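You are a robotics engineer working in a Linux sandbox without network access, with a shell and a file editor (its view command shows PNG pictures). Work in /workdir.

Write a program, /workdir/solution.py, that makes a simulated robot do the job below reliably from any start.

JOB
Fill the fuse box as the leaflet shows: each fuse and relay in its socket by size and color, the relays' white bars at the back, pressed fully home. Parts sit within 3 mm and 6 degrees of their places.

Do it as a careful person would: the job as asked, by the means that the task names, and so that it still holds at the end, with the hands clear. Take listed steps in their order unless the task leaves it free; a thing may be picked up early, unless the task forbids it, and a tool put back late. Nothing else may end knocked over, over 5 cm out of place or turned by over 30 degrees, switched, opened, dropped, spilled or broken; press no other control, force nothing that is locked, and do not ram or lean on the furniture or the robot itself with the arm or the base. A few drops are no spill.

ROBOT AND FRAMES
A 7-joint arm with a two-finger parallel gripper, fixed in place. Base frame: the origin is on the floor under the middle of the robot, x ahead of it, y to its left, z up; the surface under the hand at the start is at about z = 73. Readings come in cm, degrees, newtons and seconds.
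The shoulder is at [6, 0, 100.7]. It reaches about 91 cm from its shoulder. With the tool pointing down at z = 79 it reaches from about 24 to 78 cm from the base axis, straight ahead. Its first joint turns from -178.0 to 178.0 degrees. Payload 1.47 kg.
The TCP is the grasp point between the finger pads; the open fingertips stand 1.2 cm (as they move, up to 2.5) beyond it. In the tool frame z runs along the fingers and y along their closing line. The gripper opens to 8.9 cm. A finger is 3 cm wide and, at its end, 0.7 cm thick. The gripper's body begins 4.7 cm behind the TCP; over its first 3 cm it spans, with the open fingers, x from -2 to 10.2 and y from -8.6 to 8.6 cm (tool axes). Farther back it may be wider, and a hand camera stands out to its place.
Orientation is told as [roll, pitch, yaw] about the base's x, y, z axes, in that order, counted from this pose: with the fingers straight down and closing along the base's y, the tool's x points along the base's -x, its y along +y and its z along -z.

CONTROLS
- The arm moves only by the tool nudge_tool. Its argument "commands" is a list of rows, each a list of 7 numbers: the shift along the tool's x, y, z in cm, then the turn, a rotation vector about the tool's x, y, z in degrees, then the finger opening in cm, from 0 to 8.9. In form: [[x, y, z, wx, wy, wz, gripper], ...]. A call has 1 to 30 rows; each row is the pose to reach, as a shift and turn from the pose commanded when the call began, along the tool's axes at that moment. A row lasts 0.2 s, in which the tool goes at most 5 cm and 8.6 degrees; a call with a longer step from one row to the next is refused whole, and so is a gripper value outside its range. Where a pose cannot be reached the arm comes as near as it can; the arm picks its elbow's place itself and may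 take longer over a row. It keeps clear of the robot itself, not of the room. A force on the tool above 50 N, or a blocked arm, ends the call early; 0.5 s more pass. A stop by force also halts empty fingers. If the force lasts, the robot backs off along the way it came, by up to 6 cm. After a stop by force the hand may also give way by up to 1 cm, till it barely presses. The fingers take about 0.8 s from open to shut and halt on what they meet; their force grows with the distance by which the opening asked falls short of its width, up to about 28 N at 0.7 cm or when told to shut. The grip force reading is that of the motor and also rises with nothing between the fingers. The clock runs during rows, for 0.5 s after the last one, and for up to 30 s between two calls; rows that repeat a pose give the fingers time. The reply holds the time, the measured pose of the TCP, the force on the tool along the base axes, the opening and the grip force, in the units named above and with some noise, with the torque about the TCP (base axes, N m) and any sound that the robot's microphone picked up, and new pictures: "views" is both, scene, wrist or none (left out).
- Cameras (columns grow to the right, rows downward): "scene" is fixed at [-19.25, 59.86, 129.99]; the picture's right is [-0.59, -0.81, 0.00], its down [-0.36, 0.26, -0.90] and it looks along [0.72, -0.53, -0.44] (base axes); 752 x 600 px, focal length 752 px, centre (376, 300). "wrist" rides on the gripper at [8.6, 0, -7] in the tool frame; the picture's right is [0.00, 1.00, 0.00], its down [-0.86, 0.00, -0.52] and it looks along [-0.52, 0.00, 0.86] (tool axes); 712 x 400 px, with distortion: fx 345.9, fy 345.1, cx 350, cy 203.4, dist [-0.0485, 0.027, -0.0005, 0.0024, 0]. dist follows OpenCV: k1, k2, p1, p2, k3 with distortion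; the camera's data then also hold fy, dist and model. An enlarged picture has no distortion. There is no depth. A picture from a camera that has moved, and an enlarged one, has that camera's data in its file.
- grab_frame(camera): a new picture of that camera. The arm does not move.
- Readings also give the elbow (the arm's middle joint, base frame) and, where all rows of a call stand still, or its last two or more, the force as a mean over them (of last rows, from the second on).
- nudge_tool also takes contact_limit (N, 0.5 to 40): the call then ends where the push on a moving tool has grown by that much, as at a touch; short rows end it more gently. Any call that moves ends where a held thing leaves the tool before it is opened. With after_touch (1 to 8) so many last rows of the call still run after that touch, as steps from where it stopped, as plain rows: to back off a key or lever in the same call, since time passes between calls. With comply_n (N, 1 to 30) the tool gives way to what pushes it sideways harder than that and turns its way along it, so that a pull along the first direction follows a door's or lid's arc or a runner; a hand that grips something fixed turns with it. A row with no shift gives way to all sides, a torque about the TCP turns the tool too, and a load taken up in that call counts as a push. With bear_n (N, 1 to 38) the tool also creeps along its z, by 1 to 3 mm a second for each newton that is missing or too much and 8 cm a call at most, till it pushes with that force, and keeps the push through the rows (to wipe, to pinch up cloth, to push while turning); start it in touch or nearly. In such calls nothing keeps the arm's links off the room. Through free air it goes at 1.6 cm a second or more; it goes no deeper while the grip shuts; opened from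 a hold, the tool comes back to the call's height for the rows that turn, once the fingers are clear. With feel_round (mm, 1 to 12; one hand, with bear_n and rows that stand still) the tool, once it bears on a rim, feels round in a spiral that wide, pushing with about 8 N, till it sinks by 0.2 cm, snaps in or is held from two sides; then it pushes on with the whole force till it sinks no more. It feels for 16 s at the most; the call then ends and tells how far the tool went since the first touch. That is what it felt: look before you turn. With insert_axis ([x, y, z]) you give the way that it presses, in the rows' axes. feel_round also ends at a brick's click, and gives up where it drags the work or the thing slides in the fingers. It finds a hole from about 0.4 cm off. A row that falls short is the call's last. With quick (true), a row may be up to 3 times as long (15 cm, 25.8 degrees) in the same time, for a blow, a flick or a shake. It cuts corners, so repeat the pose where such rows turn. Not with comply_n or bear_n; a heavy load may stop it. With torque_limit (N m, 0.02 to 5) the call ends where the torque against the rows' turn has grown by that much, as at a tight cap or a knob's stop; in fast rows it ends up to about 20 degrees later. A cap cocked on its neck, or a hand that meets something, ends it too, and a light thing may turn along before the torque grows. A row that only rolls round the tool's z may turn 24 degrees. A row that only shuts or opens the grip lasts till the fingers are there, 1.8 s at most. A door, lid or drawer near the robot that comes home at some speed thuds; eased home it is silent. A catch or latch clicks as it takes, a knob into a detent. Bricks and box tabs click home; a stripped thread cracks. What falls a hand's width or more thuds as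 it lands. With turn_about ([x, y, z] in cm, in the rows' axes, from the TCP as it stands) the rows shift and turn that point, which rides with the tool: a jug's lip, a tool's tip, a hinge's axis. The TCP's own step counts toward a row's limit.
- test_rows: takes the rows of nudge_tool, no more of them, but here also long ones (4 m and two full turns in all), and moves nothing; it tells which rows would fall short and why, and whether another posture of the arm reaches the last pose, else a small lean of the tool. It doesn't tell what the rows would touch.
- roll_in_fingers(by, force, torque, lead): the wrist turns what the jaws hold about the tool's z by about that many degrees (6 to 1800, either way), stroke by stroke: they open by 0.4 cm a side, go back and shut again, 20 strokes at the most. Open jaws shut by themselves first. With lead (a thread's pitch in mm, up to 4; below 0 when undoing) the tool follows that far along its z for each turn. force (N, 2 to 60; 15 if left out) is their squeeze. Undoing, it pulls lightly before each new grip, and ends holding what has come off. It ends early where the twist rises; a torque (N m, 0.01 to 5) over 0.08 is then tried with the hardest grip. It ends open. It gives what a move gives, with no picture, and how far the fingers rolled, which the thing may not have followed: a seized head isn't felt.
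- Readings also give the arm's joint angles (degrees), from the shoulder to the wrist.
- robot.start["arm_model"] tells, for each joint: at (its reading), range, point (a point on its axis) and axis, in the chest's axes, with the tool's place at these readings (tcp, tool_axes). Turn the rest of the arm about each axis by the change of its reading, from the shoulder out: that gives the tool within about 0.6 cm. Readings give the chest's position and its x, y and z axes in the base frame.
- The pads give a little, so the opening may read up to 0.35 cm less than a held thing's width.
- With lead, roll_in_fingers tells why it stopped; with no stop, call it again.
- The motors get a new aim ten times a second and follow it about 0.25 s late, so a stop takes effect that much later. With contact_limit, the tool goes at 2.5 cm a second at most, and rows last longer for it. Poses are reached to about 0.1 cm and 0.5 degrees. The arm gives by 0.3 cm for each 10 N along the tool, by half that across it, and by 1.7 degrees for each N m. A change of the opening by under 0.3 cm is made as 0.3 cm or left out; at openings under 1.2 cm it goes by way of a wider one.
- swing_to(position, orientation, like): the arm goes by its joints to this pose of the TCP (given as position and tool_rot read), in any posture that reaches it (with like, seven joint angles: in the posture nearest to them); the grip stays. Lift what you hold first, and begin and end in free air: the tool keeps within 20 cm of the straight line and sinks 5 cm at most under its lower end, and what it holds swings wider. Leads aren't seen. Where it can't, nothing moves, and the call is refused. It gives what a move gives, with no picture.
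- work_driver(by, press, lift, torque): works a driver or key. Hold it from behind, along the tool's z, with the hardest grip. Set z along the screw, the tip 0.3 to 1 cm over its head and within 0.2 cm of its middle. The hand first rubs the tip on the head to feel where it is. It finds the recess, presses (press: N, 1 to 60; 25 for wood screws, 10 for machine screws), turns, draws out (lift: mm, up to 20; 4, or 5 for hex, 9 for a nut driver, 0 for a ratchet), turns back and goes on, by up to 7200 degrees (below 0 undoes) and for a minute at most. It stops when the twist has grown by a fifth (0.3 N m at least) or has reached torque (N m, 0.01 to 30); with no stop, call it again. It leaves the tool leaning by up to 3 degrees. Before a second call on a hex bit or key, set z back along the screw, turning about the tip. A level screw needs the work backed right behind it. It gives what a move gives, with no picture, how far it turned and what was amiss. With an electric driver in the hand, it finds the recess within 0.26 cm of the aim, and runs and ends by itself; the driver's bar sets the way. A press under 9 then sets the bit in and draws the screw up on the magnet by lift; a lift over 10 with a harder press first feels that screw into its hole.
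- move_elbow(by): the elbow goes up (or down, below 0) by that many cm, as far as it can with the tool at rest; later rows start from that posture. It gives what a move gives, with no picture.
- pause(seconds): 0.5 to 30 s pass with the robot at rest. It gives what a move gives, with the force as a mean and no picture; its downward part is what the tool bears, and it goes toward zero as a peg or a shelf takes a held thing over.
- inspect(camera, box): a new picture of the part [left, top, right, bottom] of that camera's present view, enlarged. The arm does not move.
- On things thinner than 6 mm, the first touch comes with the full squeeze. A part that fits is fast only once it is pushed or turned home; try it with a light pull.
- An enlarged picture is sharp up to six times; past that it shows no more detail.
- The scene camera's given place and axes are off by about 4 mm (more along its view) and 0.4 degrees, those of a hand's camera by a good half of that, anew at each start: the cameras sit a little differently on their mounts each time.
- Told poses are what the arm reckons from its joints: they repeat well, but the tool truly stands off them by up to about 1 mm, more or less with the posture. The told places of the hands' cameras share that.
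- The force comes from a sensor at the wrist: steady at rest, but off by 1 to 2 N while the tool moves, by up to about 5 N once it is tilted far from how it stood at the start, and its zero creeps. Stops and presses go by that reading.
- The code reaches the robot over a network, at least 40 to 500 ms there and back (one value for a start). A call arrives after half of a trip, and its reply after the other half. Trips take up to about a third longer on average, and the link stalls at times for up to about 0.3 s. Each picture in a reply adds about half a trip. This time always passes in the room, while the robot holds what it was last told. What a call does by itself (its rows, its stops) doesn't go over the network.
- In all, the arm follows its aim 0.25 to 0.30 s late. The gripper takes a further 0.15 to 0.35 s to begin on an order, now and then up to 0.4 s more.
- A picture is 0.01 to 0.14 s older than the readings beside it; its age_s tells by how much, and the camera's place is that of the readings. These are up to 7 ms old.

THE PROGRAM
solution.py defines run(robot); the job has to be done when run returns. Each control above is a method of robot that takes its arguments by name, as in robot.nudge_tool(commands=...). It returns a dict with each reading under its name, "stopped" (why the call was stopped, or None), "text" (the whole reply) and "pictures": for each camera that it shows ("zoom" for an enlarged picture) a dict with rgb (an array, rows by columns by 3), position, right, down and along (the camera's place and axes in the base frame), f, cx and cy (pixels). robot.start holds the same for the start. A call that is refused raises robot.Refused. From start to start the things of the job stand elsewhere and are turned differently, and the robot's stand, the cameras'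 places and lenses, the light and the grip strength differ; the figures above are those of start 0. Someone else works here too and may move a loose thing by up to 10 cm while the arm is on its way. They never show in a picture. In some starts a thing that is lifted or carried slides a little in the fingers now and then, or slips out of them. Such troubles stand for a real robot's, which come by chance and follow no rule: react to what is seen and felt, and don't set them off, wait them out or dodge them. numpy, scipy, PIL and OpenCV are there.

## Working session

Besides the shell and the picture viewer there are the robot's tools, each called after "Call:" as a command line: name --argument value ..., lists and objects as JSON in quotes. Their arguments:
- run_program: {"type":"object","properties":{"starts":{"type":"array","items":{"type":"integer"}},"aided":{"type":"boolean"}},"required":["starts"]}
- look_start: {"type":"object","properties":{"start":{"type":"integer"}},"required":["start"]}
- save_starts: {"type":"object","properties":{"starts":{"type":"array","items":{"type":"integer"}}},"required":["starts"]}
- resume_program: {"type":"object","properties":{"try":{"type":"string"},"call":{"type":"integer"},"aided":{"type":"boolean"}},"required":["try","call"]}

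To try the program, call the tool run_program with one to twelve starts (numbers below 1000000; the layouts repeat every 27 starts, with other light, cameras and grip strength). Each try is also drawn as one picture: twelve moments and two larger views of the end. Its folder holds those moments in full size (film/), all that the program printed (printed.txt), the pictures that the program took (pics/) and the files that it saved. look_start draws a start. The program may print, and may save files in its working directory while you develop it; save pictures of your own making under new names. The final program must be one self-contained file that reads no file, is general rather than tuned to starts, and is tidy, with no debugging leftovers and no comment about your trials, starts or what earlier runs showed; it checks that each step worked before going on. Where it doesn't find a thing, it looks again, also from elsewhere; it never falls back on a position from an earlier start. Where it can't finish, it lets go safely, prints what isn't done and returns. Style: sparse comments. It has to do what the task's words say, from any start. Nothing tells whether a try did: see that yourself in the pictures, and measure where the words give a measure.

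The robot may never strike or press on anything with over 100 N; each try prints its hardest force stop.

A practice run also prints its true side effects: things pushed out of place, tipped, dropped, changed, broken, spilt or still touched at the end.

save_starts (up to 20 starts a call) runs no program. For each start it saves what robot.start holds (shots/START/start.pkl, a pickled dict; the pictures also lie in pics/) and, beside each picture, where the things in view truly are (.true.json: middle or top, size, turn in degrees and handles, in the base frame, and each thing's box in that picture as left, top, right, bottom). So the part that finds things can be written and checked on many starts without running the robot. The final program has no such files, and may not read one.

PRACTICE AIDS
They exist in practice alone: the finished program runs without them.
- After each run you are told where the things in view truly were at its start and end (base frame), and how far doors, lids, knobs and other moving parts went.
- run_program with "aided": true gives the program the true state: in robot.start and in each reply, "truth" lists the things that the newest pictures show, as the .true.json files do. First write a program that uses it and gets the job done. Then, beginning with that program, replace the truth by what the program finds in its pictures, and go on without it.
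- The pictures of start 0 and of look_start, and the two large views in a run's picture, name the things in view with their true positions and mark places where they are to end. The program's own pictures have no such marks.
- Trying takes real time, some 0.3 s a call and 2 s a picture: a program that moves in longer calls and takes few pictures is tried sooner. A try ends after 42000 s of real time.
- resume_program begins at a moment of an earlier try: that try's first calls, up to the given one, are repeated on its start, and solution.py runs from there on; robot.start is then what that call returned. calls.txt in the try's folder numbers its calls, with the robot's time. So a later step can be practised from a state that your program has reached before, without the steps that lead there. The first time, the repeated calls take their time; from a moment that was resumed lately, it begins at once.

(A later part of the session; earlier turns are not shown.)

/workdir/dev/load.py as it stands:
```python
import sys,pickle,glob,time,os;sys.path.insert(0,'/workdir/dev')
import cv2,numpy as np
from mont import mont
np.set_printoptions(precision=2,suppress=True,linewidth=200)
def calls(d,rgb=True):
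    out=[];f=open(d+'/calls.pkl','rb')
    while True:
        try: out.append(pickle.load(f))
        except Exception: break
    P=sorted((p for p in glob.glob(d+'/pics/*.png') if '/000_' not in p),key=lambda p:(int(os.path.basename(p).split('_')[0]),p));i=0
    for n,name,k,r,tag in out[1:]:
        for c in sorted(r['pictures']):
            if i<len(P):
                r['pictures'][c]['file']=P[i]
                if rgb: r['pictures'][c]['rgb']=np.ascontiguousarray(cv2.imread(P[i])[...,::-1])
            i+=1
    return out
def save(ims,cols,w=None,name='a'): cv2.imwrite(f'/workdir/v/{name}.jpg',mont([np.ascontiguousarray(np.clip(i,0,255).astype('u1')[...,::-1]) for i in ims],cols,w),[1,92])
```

View /workdir/v/a.jpg

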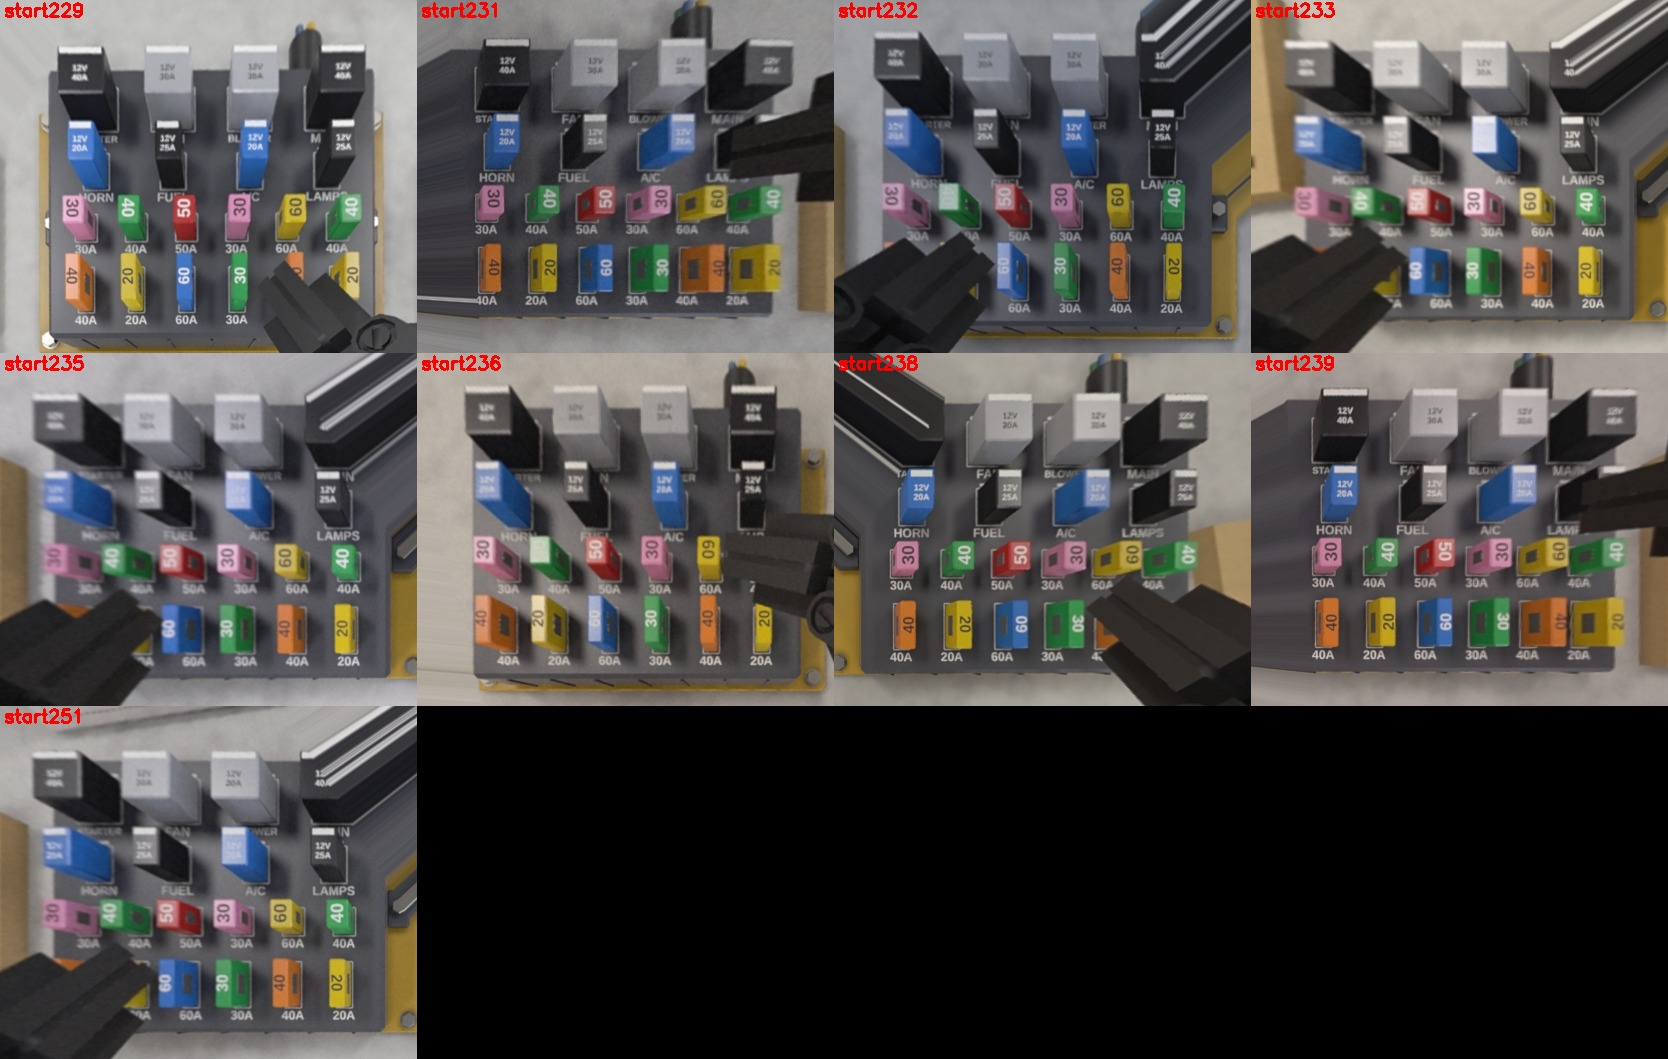

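View /workdir/v/b.jpg

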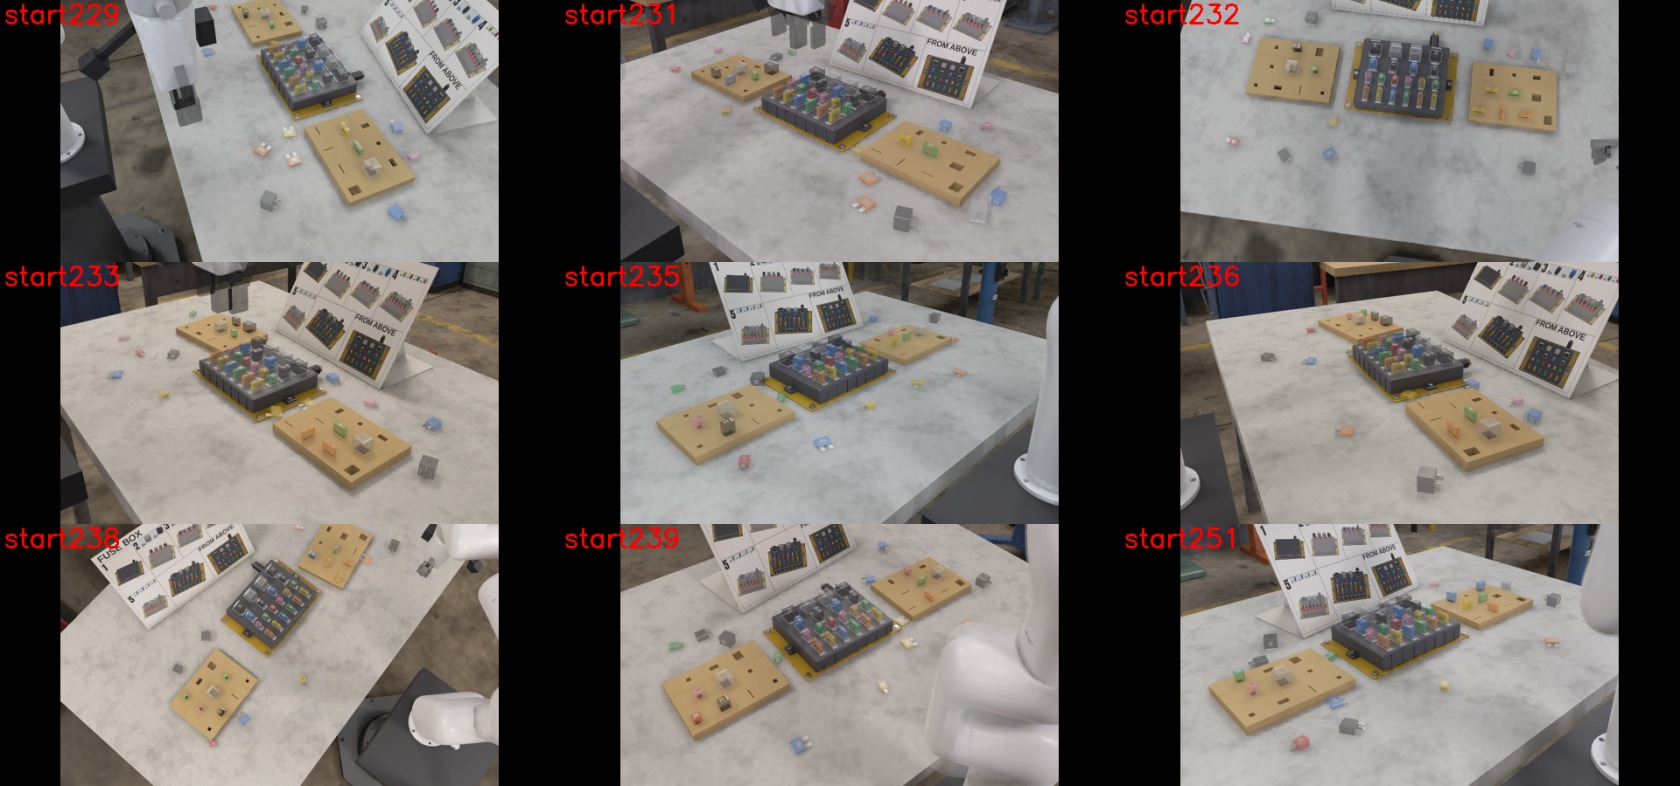

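Call:
run_program --starts '[241,242,243,246,249,253,254,261,267]'

```text
start 241: the program ran to its end; ended at 2041 s after 1258 calls; force stops 1, the hardest at 50 N; side effects: none; picture: runs/044_start241/film.png
truly, at the start (base frame, cm): black large relay middle [39.5, -22.9, 74.4], turned -77.0 degrees; grey large relay middle [58.6, -36.1, 74.4], turned 91.0 degrees; grey large relay middle [66.7, 32.2, 75.5], turned 174.0 degrees; black large relay middle [71.6, 25.9, 75.5], turned 174.0 degrees; blue small relay middle [64.1, -17.7, 75.5], turned 180.0 degrees; black small relay middle [61.4, 35.7, 75.5], turned 84.0 degrees; blue small relay middle [64.1, -29.3, 75.5], turned -90.0 degrees; black small relay middle [72.2, 31.6, 75.5], turned 84.0 degrees; pink cartridge fuse middle [77.6, -22.1, 73.6], turned -15.0 degrees; green cartridge fuse middle [72.8, 48.5, 73.6], turned 31.0 degrees; red cartridge fuse middle [53.7, 34.4, 73.6], turned 165.0 degrees; pink cartridge fuse middle [58.4, 48.5, 73.6], turned 150.0 degrees; yellow cartridge fuse middle [56.1, 29.1, 73.6], turned 51.0 degrees; green cartridge fuse middle [66.0, 26.5, 75.3], turned -96.0 degrees; orange maxi fuse middle [52.9, -26.4, 75.3], turned -90.0 degrees; yellow maxi fuse middle [58.5, -17.7, 75.3], turned -90.0 degrees
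truly, at the end (base frame, cm): black large relay middle [65.7, -2.8, 78.0], turned 179.0 degrees; grey large relay middle [65.7, 2.4, 78.0], turned -180.0 degrees; grey large relay middle [65.7, 7.6, 78.0], turned 180.0 degrees; black large relay middle [65.7, 12.8, 78.0], turned -180.0 degrees; blue small relay middle [61.5, 2.4, 78.0], turned 179.0 degrees; black small relay middle [61.5, 7.6, 78.0], turned -180.0 degrees; blue small relay middle [61.5, 12.8, 78.0], turned 179.0 degrees; black small relay middle [61.5, -2.8, 78.0], turned 180.0 degrees; pink cartridge fuse middle [57.7, 13.5, 77.8], turned 0.0 degrees; green cartridge fuse middle [57.7, -3.5, 77.8], turned -180.0 degrees; red cartridge fuse middle [57.7, 6.7, 77.8], turned 179.0 degrees; pink cartridge fuse middle [57.7, 3.3, 77.8], turned -179.0 degrees; yellow cartridge fuse middle [57.7, -0.1, 77.8], turned 180.0 degrees; green cartridge fuse middle [57.7, 10.1, 77.8], turned 0.0 degrees; orange maxi fuse middle [53.5, 13.5, 77.7], turned 180.0 degrees; yellow maxi fuse middle [53.5, 10.1, 77.7], turned -180.0 degrees
Every socket is filled.

start 242: the program ran to its end; ended at 2227 s after 1376 calls; force stops 2, the hardest at 55 N; side effects: none; picture: runs/044_start242/film.png
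truly, at the start (base frame, cm): black large relay middle [41.0, -35.6, 74.4], turned -70.0 degrees; grey large relay middle [63.1, -54.3, 74.4], turned -170.0 degrees; grey large relay middle [58.5, 23.5, 75.5], turned 180.0 degrees; black large relay middle [61.1, 9.2, 74.9], turned 84.0 degrees; blue small relay middle [79.9, -31.8, 73.8], turned -85.0 degrees; black small relay middle [52.9, 26.4, 75.5], turned 90.0 degrees; blue small relay middle [71.0, -47.9, 73.8], turned 179.0 degrees; black small relay middle [70.1, 20.2, 73.8], turned 152.0 degrees; pink cartridge fuse middle [74.4, -36.0, 73.6], turned 93.0 degrees; green cartridge fuse middle [75.1, 27.6, 73.6], turned -162.0 degrees; red cartridge fuse middle [35.8, 20.0, 73.6], turned 53.0 degrees; pink cartridge fuse middle [58.5, 29.3, 75.3], turned 90.0 degrees; yellow cartridge fuse middle [41.9, 0.8, 73.6], turned 113.0 degrees; green cartridge fuse middle [52.0, 10.6, 73.6], turned -141.0 degrees; orange maxi fuse middle [46.4, -34.1, 73.4], turned -22.0 degrees; yellow maxi fuse middle [58.5, -27.7, 75.3], turned -90.0 degrees
truly, at the end (base frame, cm): black large relay middle [65.7, 2.8, 78.0], turned 180.0 degrees; grey large relay middle [65.7, -7.6, 78.0], turned 180.0 degrees; grey large relay middle [65.7, -2.4, 78.0], turned 180.0 degrees; black large relay middle [65.7, -12.8, 78.0], turned -180.0 degrees; blue small relay middle [61.5, -7.6, 78.0], turned 180.0 degrees; black small relay middle [61.5, -2.4, 78.0], turned 179.0 degrees; blue small relay middle [61.5, 2.8, 78.0], turned 180.0 degrees; black small relay middle [61.5, -12.8, 78.0], turned -180.0 degrees; pink cartridge fuse middle [57.7, -6.7, 77.8], turned 179.0 degrees; green cartridge fuse middle [57.7, 0.1, 77.8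], turned 179.0 degrees; red cartridge fuse middle [57.7, -3.3, 77.8], turned 180.0 degrees; pink cartridge fuse middle [57.7, 3.5, 77.7], turned 180.0 degrees; yellow cartridge fuse middle [57.7, -10.1, 77.8], turned 180.0 degrees; green cartridge fuse middle [57.7, -13.5, 77.8], turned 180.0 degrees; orange maxi fuse middle [53.5, -10.1, 77.7], turned 180.0 degrees; yellow maxi fuse middle [53.5, 0.1, 77.7], turned 180.0 degrees
cartridge fuse 5 (yellow): the part has slid in the fingers
Every socket is filled.

start 243: the program ran to its end; ended at 7545 s after 3853 calls; force stops 2, the hardest at 50 N; side effects: none; picture: runs/044_start243/film.png
truly, at the start (base frame, cm): black large relay middle [48.9, -42.5, 74.4], turned 113.0 degrees; grey large relay middle [58.5, -34.3, 75.5], turned 90.0 degrees; grey large relay middle [58.5, 28.5, 75.5], turned 180.0 degrees; black large relay middle [64.1, 22.7, 75.5], turned 180.0 degrees; blue small relay middle [71.8, -21.5, 73.8], turned -83.0 degrees; black small relay middle [41.8, 31.8, 73.8], turned -17.0 degrees; blue small relay middle [79.3, -37.1, 73.8], turned 56.0 degrees; black small relay middle [64.1, 28.5, 75.5], turned 90.0 degrees; pink cartridge fuse middle [78.6, -25.1, 73.6], turned 94.0 degrees; green cartridge fuse middle [68.4, 40.5, 73.6], turned 155.0 degrees; red cartridge fuse middle [55.1, 45.6, 73.6], turned 69.0 degrees; pink cartridge fuse middle [63.6, 42.2, 73.6], turned 50.0 degrees; yellow cartridge fuse middle [39.0, 4.9, 73.6], turned 91.0 degrees; green cartridge fuse middle [62.6, 15.7, 73.6], turned -74.0 degrees; orange maxi fuse middle [48.3, -30.7, 73.4], turned 165.0 degrees; yellow maxi fuse middle [58.5, -22.7, 75.3], turned -90.0 degrees
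truly, at the end (base frame, cm): black large relay middle [65.7, -7.8, 78.0], turned 179.0 degrees; grey large relay middle [65.7, -2.6, 78.0], turned -180.0 degrees; grey large relay middle [65.7, 2.6, 78.0], turned -180.0 degrees; black large relay middle [65.7, 7.8, 78.0], turned -179.0 degrees; blue small relay middle [61.5, -2.6, 78.0], turned -179.0 degrees; black small relay middle [61.5, -7.8, 78.0], turned 180.0 degrees; blue small relay middle [61.5, 7.8, 78.0], turned 180.0 degrees; black small relay middle [61.5, 2.6, 78.0], turned 179.0 degrees; pink cartridge fuse middle [57.7, -1.7, 77.8], turned 180.0 degrees; green cartridge fuse middle [57.7, 5.1, 77.8], turned -180.0 degrees; red cartridge fuse middle [57.7, 1.7, 77.8], turned 180.0 degrees; pink cartridge fuse middle [57.7, 8.5, 77.8], turned 0.0 degrees; yellow cartridge fuse middle [57.7, -5.1, 77.8], turned 0.0 degrees; green cartridge fuse middle [57.7, -8.5, 77.8], turned 180.0 degrees; orange maxi fuse middle [52.5, -0.6, 78.9], turned 172.0 degrees; yellow maxi fuse middle [53.5, 5.1, 77.7], turned -180.0 degrees
cartridge fuse 5 (yellow): the part did not go home
maxi fuse 5 (orange): the part slipped out of the fingers
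maxi fuse 5 (orange): no such part was found
maxi fuse 5 (orange): no such part was found
maxi fuse 5 (orange): no such part was found
maxi fuse 5 (orange): no such part was found
maxi fuse 5 (orange): no such part was found
maxi fuse 5 (orange): no such part was found
maxi fuse 5 (orange): no such part was found
Not done: maxi fuse 5 (orange)

start 246: the program ran to its end; ended at 2328 s after 1444 calls; force stops 2, the hardest at 50 N; side effects: none; picture: runs/044_start246/film.png
truly, at the start (base frame, cm): black large relay middle [45.6, -41.0, 74.4], turned -175.0 degrees; grey large relay middle [54.2, -47.5, 74.4], turned -6.0 degrees; grey large relay middle [64.0, 22.1, 75.5], turned -179.0 degrees; black large relay middle [69.8, 16.5, 75.5], turned -179.0 degrees; blue small relay middle [69.1, -27.7, 75.5], turned 180.0 degrees; black small relay middle [48.1, 28.6, 73.8], turned 172.0 degrees; blue small relay middle [74.9, -50.4, 73.8], turned 43.0 degrees; black small relay middle [77.7, 24.7, 73.8], turned -115.0 degrees; pink cartridge fuse middle [74.8, -32.7, 73.6], turned -39.0 degrees; green cartridge fuse middle [67.0, 36.7, 73.6], turned 68.0 degrees; red cartridge fuse middle [47.2, 37.6, 73.6], turned -132.0 degrees; pink cartridge fuse middle [65.5, 45.3, 73.6], turned 103.0 degrees; yellow cartridge fuse middle [58.6, 13.3, 75.3], turned -89.0 degrees; green cartridge fuse middle [64.2, 16.3, 75.3], turned -89.0 degrees; orange maxi fuse middle [46.6, -29.4, 73.4], turned 40.0 degrees; yellow maxi fuse middle [63.5, -27.7, 75.3], turned -90.0 degrees
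truly, at the end (base frame, cm): black large relay middle [70.7, -12.8, 78.0], turned -179.0 degrees; grey large relay middle [70.7, -7.6, 78.0], turned 180.0 degrees; grey large relay middle [70.7, -2.4, 78.0], turned 180.0 degrees; black large relay middle [70.7, 2.8, 78.0], turned -180.0 degrees; blue small relay middle [66.5, 2.8, 78.0], turned -180.0 degrees; black small relay middle [66.5, -12.8, 78.0], turned 180.0 degrees; blue small relay middle [66.5, -7.6, 78.0], turned 180.0 degrees; black small relay middle [66.5, -2.4, 78.0], turned -180.0 degrees; pink cartridge fuse middle [62.7, 3.5, 77.8], turned 0.0 degrees; green cartridge fuse middle [62.7, -13.5, 77.8], turned 179.0 degrees; red cartridge fuse middle [62.7, -3.3, 77.8], turned -180.0 degrees; pink cartridge fuse middle [62.7, -6.7, 77.8], turned -179.0 degrees; yellow cartridge fuse middle [62.7, -10.1, 77.8], turned -1.0 degrees; green cartridge fuse middle [62.7, 0.1, 77.8], turned 0.0 degrees; orange maxi fuse middle [58.5, -10.1, 77.7], turned -180.0 degrees; yellow maxi fuse middle [58.5, 0.1, 77.7], turned 180.0 degrees
large relay 4 (black): the part is no longer where it was
Every socket is filled.

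start 249: the program ran to its end; ended at 2926 s after 1668 calls; force stops 3, the hardest at 51 N; side effects: none; picture: runs/044_start249/film.png
truly, at the start (base frame, cm): black large relay middle [44.9, -38.6, 74.4], turned 51.0 degrees; grey large relay middle [54.3, -39.3, 74.4], turned 171.0 degrees; grey large relay middle [58.5, 33.5, 75.5], turned 180.0 degrees; black large relay middle [64.1, 27.7, 75.5], turned 180.0 degrees; blue small relay middle [77.5, -19.4, 73.8], turned 126.0 degrees; black small relay middle [40.0, 20.7, 73.8], turned -66.0 degrees; blue small relay middle [72.4, -36.1, 73.8], turned -139.0 degrees; black small relay middle [64.1, 33.5, 75.5], turned 90.0 degrees; pink cartridge fuse middle [64.0, -29.5, 75.3], turned 4.0 degrees; green cartridge fuse middle [70.6, 43.8, 73.6], turned 146.0 degrees; red cartridge fuse middle [45.9, 36.0, 73.6], turned -50.0 degrees; pink cartridge fuse middle [58.5, 39.3, 75.3], turned 90.0 degrees; yellow cartridge fuse middle [55.4, 17.6, 74.1], turned -97.0 degrees; green cartridge fuse middle [58.8, 21.3, 73.6], turned -105.0 degrees; orange maxi fuse middle [44.6, -30.6, 73.4], turned -40.0 degrees; yellow maxi fuse middle [59.6, -10.8, 73.4], turned 73.0 degrees
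truly, at the end (base frame, cm): black large relay middle [65.7, -2.8, 78.0], turned -180.0 degrees; grey large relay middle [65.7, 2.4, 78.0], turned 180.0 degrees; grey large relay middle [65.7, 7.6, 78.0], turned -180.0 degrees; black large relay middle [65.7, 12.8, 78.0], turned 179.0 degrees; blue small relay middle [61.5, 12.8, 78.0], turned 180.0 degrees; black small relay middle [61.5, -2.8, 78.0], turned 180.0 degrees; blue small relay middle [61.5, 2.4, 78.0], turned 180.0 degrees; black small relay middle [61.5, 7.6, 78.0], turned 180.0 degrees; pink cartridge fuse middle [57.7, 13.5, 77.7], turned -1.0 degrees; green cartridge fuse middle [57.7, 10.1, 77.8], turned 180.0 degrees; red cartridge fuse middle [57.7, 6.7, 77.8], turned 180.0 degrees; pink cartridge fuse middle [57.7, 3.3, 77.8], turned -1.0 degrees; yellow cartridge fuse middle [57.7, -0.1, 77.8], turned 180.0 degrees; green cartridge fuse middle [57.7, -3.5, 77.8], turned -180.0 degrees; orange maxi fuse middle [53.5, 13.5, 77.7], turned 0.0 degrees; yellow maxi fuse middle [53.5, -3.5, 77.7], turned 180.0 degrees
small relay 3 (blue): the part is no longer where it was
cartridge fuse 5 (yellow): the fingers did not close on the part
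cartridge fuse 5 (yellow): the fingers did not close on the part
Every socket is filled.

start 253: the program ran to its end; ended at 2441 s after 1489 calls; force stops 3, the hardest at 50 N; side effects: none; picture: runs/044_start253/film.png
truly, at the start (base frame, cm): black large relay middle [47.9, -42.6, 74.4], turned 4.0 degrees; grey large relay middle [47.8, -47.6, 74.4], turned 6.0 degrees; grey large relay middle [63.5, 23.5, 75.5], turned 180.0 degrees; black large relay middle [77.4, 10.8, 74.4], turned -123.0 degrees; blue small relay middle [75.8, -24.7, 73.8], turned -139.0 degrees; black small relay middle [40.1, 21.0, 73.8], turned 131.0 degrees; blue small relay middle [66.3, -45.7, 73.8], turned -89.0 degrees; black small relay middle [69.1, 23.5, 75.5], turned 90.0 degrees; pink cartridge fuse middle [76.4, -33.4, 73.6], turned 147.0 degrees; green cartridge fuse middle [73.7, 23.7, 73.6], turned -124.0 degrees; red cartridge fuse middle [58.0, 36.3, 73.6], turned 112.0 degrees; pink cartridge fuse middle [63.5, 29.3, 75.3], turned 90.0 degrees; yellow cartridge fuse middle [40.9, 1.0, 73.6], turned 120.0 degrees; green cartridge fuse middle [63.5, 17.7, 75.3], turned -90.0 degrees; orange maxi fuse middle [52.6, -37.1, 73.4], turned 154.0 degrees; yellow maxi fuse middle [63.5, -27.7, 75.3], turned -90.0 degrees
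truly, at the end (base frame, cm): black large relay middle [70.7, 2.8, 78.0], turned -180.0 degrees; grey large relay middle [70.7, -7.6, 78.0], turned 180.0 degrees; grey large relay middle [70.7, -2.4, 78.0], turned 180.0 degrees; black large relay middle [70.7, -12.8, 78.0], turned -180.0 degrees; blue small relay middle [66.5, 2.8, 78.0], turned 180.0 degrees; black small relay middle [66.5, -12.8, 78.0], turned 179.0 degrees; blue small relay middle [66.5, -7.6, 78.0], turned 179.0 degrees; black small relay middle [66.5, -2.4, 78.0], turned -180.0 degrees; pink cartridge fuse middle [62.7, -6.7, 77.8], turned 180.0 degrees; green cartridge fuse middle [62.7, -13.5, 77.8], turned -179.0 degrees; red cartridge fuse middle [62.7, -3.3, 77.8], turned -179.0 degrees; pink cartridge fuse middle [62.7, 3.5, 77.8], turned 179.0 degrees; yellow cartridge fuse middle [62.7, -10.1, 77.8], turned 180.0 degrees; green cartridge fuse middle [62.7, 0.1, 77.8], turned 0.0 degrees; orange maxi fuse middle [58.5, -10.1, 77.7], turned 180.0 degrees; yellow maxi fuse middle [58.5, 0.1, 77.7], turned 180.0 degrees
maxi fuse 5 (orange): the part slipped out of the fingers
maxi fuse 5 (orange): the part slipped out of the fingers
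Every socket is filled.

start 254: the program ran to its end; ended at 2994 s after 1575 calls; force stops 1, the hardest at 50 N; side effects: none; picture: runs/044_start254/film.png
truly, at the start (base frame, cm): black large relay middle [43.4, -24.7, 74.4], turned 111.0 degrees; grey large relay middle [63.5, -34.3, 75.5], turned 90.0 degrees; grey large relay middle [55.9, 29.2, 75.5], turned -176.0 degrees; black large relay middle [68.6, 13.5, 74.9], turned 92.0 degrees; blue small relay middle [85.0, -18.7, 73.8], turned -80.0 degrees; black small relay middle [50.1, 31.7, 75.5], turned 94.0 degrees; blue small relay middle [85.3, -24.7, 73.8], turned -161.0 degrees; black small relay middle [72.1, 20.5, 73.8], turned -127.0 degrees; pink cartridge fuse middle [79.2, -21.7, 73.6], turned 177.0 degrees; green cartridge fuse middle [75.0, 31.9, 73.6], turned 137.0 degrees; red cartridge fuse middle [51.1, 41.0, 73.6], turned 77.0 degrees; pink cartridge fuse middle [55.4, 35.0, 75.3], turned 94.0 degrees; yellow cartridge fuse middle [61.6, 13.3, 74.1], turned -73.0 degrees; green cartridge fuse middle [56.3, 23.4, 75.3], turned -86.0 degrees; orange maxi fuse middle [57.9, -31.4, 75.3], turned -90.0 degrees; yellow maxi fuse middle [65.7, -15.1, 73.7], turned -72.0 degrees
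truly, at the end (base frame, cm): black large relay middle [70.7, 7.8, 78.0], turned 180.0 degrees; grey large relay middle [70.7, 2.6, 78.0], turned -180.0 degrees; grey large relay middle [70.7, -2.6, 78.0], turned 180.0 degrees; black large relay middle [70.7, -7.8, 78.0], turned -180.0 degrees; blue small relay middle [66.5, 7.8, 78.0], turned 179.0 degrees; black small relay middle [66.5, 2.6, 78.0], turned 179.0 degrees; blue small relay middle [66.5, -2.6, 78.0], turned -179.0 degrees; black small relay middle [66.5, -7.8, 78.0], turned -180.0 degrees; pink cartridge fuse middle [62.7, -1.7, 77.8], turned -180.0 degrees; green cartridge fuse middle [62.7, -8.5, 77.8], turned 180.0 degrees; red cartridge fuse middle [62.7, 1.7, 77.8], turned 180.0 degrees; pink cartridge fuse middle [62.7, 8.5, 77.8], turned 180.0 degrees; yellow cartridge fuse middle [62.7, -5.1, 77.8], turned -179.0 degrees; green cartridge fuse middle [62.7, 5.1, 77.8], turned 0.0 degrees; orange maxi fuse middle [58.5, 8.5, 77.7], turned 180.0 degrees; yellow maxi fuse middle [58.5, 5.1, 77.7], turned 180.0 degrees
maxi fuse 4 (green): the part was wedged in its tray
Every socket is filled.

start 261: the program ran to its end; ended at 3105 s after 1724 calls; force stops 2, the hardest at 50 N; side effects: none; picture: runs/044_start261/film.png
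truly, at the start (base frame, cm): black large relay middle [62.1, -41.9, 75.5], turned -179.0 degrees; grey large relay middle [67.7, -39.0, 75.5], turned 91.0 degrees; grey large relay middle [68.5, 28.5, 75.5], turned -180.0 degrees; black large relay middle [90.0, 17.7, 74.4], turned -95.0 degrees; blue small relay middle [76.4, -17.7, 73.8], turned 42.0 degrees; black small relay middle [60.5, 28.2, 75.6], turned 0.0 degrees; blue small relay middle [82.3, -31.3, 73.8], turned 157.0 degrees; black small relay middle [83.0, 30.7, 73.8], turned -111.0 degrees; pink cartridge fuse middle [84.6, -17.0, 73.6], turned -48.0 degrees; green cartridge fuse middle [80.6, 36.6, 73.6], turned 111.0 degrees; red cartridge fuse middle [49.0, 25.2, 73.6], turned 111.0 degrees; pink cartridge fuse middle [65.6, 47.2, 73.6], turned 79.0 degrees; yellow cartridge fuse middle [56.6, 14.2, 73.6], turned 132.0 degrees; green cartridge fuse middle [68.5, 22.7, 75.3], turned -90.0 degrees; orange maxi fuse middle [62.1, -36.1, 75.3], turned -89.0 degrees; yellow maxi fuse middle [66.6, -20.2, 73.4], turned -179.0 degrees
truly, at the end (base frame, cm): black large relay middle [75.7, 7.8, 78.0], turned -180.0 degrees; grey large relay middle [75.7, -2.6, 78.0], turned 180.0 degrees; grey large relay middle [75.7, 2.6, 78.0], turned -180.0 degrees; black large relay middle [75.7, -7.8, 78.0], turned -180.0 degrees; blue small relay middle [71.5, -2.6, 78.0], turned -179.0 degrees; black small relay middle [71.5, 2.6, 78.0], turned 179.0 degrees; blue small relay middle [71.5, 7.8, 78.0], turned -180.0 degrees; black small relay middle [71.5, -7.8, 78.0], turned -180.0 degrees; pink cartridge fuse middle [67.7, 8.5, 77.8], turned 0.0 degrees; green cartridge fuse middle [67.7, -8.5,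 77.8], turned 180.0 degrees; red cartridge fuse middle [67.7, 1.7, 77.8], turned 179.0 degrees; pink cartridge fuse middle [67.7, -1.7, 77.8], turned 179.0 degrees; yellow cartridge fuse middle [67.7, -5.1, 77.8], turned -180.0 degrees; green cartridge fuse middle [67.7, 5.1, 77.7], turned 0.0 degrees; orange maxi fuse middle [63.5, 8.5, 77.7], turned -180.0 degrees; yellow maxi fuse middle [63.5, -8.5, 77.7], turned -180.0 degrees
small relay 2 (black): the part was wedged in its tray
small relay 3 (blue): the part slipped out of the fingers
maxi fuse 4 (green): the part slipped out of the fingers
Every socket is filled.

start 267: the program ran to its end; ended at 2567 s after 1515 calls; force stops 2, the hardest at 50 N; side effects: none; picture: runs/044_start267/film.png
truly, at the start (base frame, cm): black large relay middle [45.7, -41.9, 74.4], turned -124.0 degrees; grey large relay middle [74.1, -47.1, 74.4], turned -92.0 degrees; grey large relay middle [63.5, 28.5, 75.5], turned 180.0 degrees; black large relay middle [78.7, 25.6, 74.4], turned -144.0 degrees; blue small relay middle [70.8, -20.2, 73.8], turned -110.0 degrees; black small relay middle [46.8, 20.9, 73.8], turned -166.0 degrees; blue small relay middle [74.8, -36.0, 73.8], turned 15.0 degrees; black small relay middle [77.0, 33.3, 73.8], turned 146.0 degrees; pink cartridge fuse middle [80.8, -29.0, 73.6], turned 76.0 degrees; green cartridge fuse middle [69.1, 34.3, 75.3], turned 90.0 degrees; red cartridge fuse middle [49.1, 37.7, 73.6], turned -167.0 degrees; pink cartridge fuse middle [63.5, 34.3, 75.3], turned 90.0 degrees; yellow cartridge fuse middle [57.9, 19.8, 75.3], turned -90.0 degrees; green cartridge fuse middle [65.5, 15.8, 73.6], turned -54.0 degrees; orange maxi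 fuse middle [50.6, -34.7, 75.4], turned 86.0 degrees; yellow maxi fuse middle [58.6, -21.9, 75.3], turned -94.0 degrees
truly, at the end (base frame, cm): black large relay middle [70.7, 7.8, 78.0], turned 180.0 degrees; grey large relay middle [70.7, -2.6, 78.0], turned -180.0 degrees; grey large relay middle [70.7, 2.6, 78.0], turned 180.0 degrees; black large relay middle [70.7, -7.8, 78.0], turned 180.0 degrees; blue small relay middle [66.5, -2.6, 78.0], turned -180.0 degrees; black small relay middle [66.5, 2.6, 78.0], turned 179.0 degrees; blue small relay middle [66.5, 7.8, 78.0], turned -179.0 degrees; black small relay middle [66.5, -7.8, 78.0], turned 180.0 degrees; pink cartridge fuse middle [62.7, -1.7, 77.8], turned -180.0 degrees; green cartridge fuse middle [62.7, 5.1, 77.8], turned 180.0 degrees; red cartridge fuse middle [62.7, 1.7, 77.8], turned 180.0 degrees; pink cartridge fuse middle [62.7, 8.5, 77.8], turned 180.0 degrees; yellow cartridge fuse middle [62.7, -5.1, 77.7], turned 0.0 degrees; green cartridge fuse middle [62.7, -8.5, 77.8], turned 180.0 degrees; orange maxi fuse middle [58.5, -5.1, 77.7], turned 180.0 degrees; yellow maxi fuse middle [58.5, 5.1, 77.7], turned 180.0 degrees
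maxi fuse 1 (orange): the part was wedged in its tray
Every socket is filled.
```

```bash
cd /workdir/dev; cat around.py sel.py st.py; python meas.py 044; python ends.py 044; ls /workdir/runs/044_start243 /workdir/runs/044_start243/film; ls /workdir/runs/044_start243/pics | wc -l
```

```text
from st import *
run,which=sys.argv[1],int(sys.argv[2])
P=sorted(glob.glob(f'/workdir/runs/{run}/pics/*.png'),key=lambda p:int(os.path.basename(p).split('_')[0]))
s=''.join('w' if 'wrist' in p else 'z' for p in P)
import re
M=list(re.finditer('w{12,}',s));print([(os.path.basename(P[m.start()]),len(m.group())) for m in M])
m=M[which];sel=P[m.start()-int(sys.argv[3]):m.start()]+[P[m.start()+7]]+P[m.end():m.end()+int(sys.argv[4])]
ims=[]
for p in sel:
    im=np.ascontiguousarray(cv2.imread(p)[...,::-1]);cv2.putText(im,os.path.basename(p),(4,26),0,1,(255,0,0),2);ims.append(im)
save(ims,4,420)
from st import *
run=sys.argv[1];a,b=map(int,sys.argv[2].split('-'));step=int(sys.argv[3]) if len(sys.argv)>3 else 1
num=lambda p:int(os.path.basename(p).split('_')[0])
P=[p for p in sorted(glob.glob(f'/workdir/runs/{run}/pics/*zoom.png'),key=num) if a<=num(p)<=b][::step]
ims=[]
for p in P[:30]:
    im=np.ascontiguousarray(cv2.imread(p)[...,::-1]);cv2.putText(im,str(num(p)),(4,36),0,1.4,(255,0,0),3);ims.append(im)
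print(len(P));save(ims,5,320)
from load import *
from core import *
import core
cv2.setNumThreads(1)
class S: pass
def states(run):
    out=[];f=open(f'/workdir/runs/{run}/state.pkl','rb')
    while True:
        try: out.append(pickle.load(f))
        except Exception: break
    return out
def job_at(run,n):
    st=[s for s in states(run) if s[0]>=n][0]
    start=pickle.load(open(f'/workdir/runs/{run}/calls.pkl','rb'))[3]
    J=Job.__new__(Job);J.hand=h=Hand.__new__(Hand);h.chain=Chain(start);h.read(start);h.held=None;h.gap=0;h.opening=0
    restore(J,st);return J
KS={k.name:k for k,*_ in STEPS}
def keeps(run):
    out=[];f=open(f'/workdir/runs/{run}/keep.pkl','rb')
    while True:
        try: out.append(pickle.load(f))
        except Exception: break
    return out
def view_of(C,rec):
    n,T,fingers=rec;told=dict(next(iter(C[n][3]['pictures'].values())));told['rgb']=np.ascontiguousarray(cv2.imread(told['file'])[...,::-1])
    v=View(told,fingers=fingers);v.T=T;v.eye=T[:3,3];return v
def tool_at(C,n):
    while 'position' not in C[n][3]: n-=1
    r=C[n][3];return pose(Rotation.from_euler("xyz", r["tool_rot"], degrees=True).as_matrix()@np.diag([-1,1,-1]),r['position'])
def draw(v,kind,T,col=(255,0,0),im=None):
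    im=v.rgb.copy() if im is None else im
    P,S_=contour(v,carried(T,kind.outline),placed(T,kind.cores)+v.fingers)
    for p in v.project(P): cv2.circle(im,tuple(np.round(p).astype(int).tolist()),1,col,-1)
    return im
start241 all: xy max 0.08, z -0.12..0.01, turn max 2.7, share min 0.59 | maxi z [-0.02 -0.09 -0.07 -0.04 -0.06 -0.01]
start242 all: xy max 0.05, z -0.09..0.03, turn max 2.5, share min 0.69 | maxi z [-0.02 -0.05 -0.04 -0.03 -0.03 -0.05]
start243 all: xy max 0.15, z -0.08..0.15, turn max 3.5, share min 0.50 | maxi z [-0.03 -0.01 -0.01 -0.03  0.15  0.04]
start246 all: xy max 0.06, z -0.13..0.03, turn max 2.9, share min 0.58 | maxi z [-0.11 -0.05 -0.04 -0.03 -0.    0.01]
start249 all: xy max 0.07, z -0.12..-0.00, turn max 2.8, share min 0.64 | maxi z [-0.07 -0.12 -0.06 -0.05 -0.08 -0.03]
start253 all: xy max 0.10, z -0.08..0.05, turn max 2.9, share min 0.67 | maxi z [-0.04 -0.   -0.01 -0.03  0.    0.01]
start254 all: xy max 0.07, z -0.09..0.00, turn max 2.8, share min 0.64 | maxi z [-0.06 -0.07 -0.06 -0.05 -0.06 -0.01]
start261 all: xy max 0.09, z -0.10..0.06, turn max 2.7, share min 0.66 | maxi z [-0.05 -0.   -0.03 -0.04 -0.01 -0.04]
start267 all: xy max 0.06, z -0.09..0.04, turn max 2.2, share min 0.63 | maxi z [-0.03 -0.07 -0.05 -0.05 -0.06 -0.  ]
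/workdir/runs/044_start243:
calls.txt
film
film.png
pics
printed.txt
solution.py

/workdir/runs/044_start243/film:
00_0s.png
01_95s.png
02_271s.png
03_761s.png
04_1164s.png
05_1763s.png
06_2540s.png
07_3142s.png
08_3870s.png
09_5019s.png
10_6188s.png
11_7545s.png
1594
```

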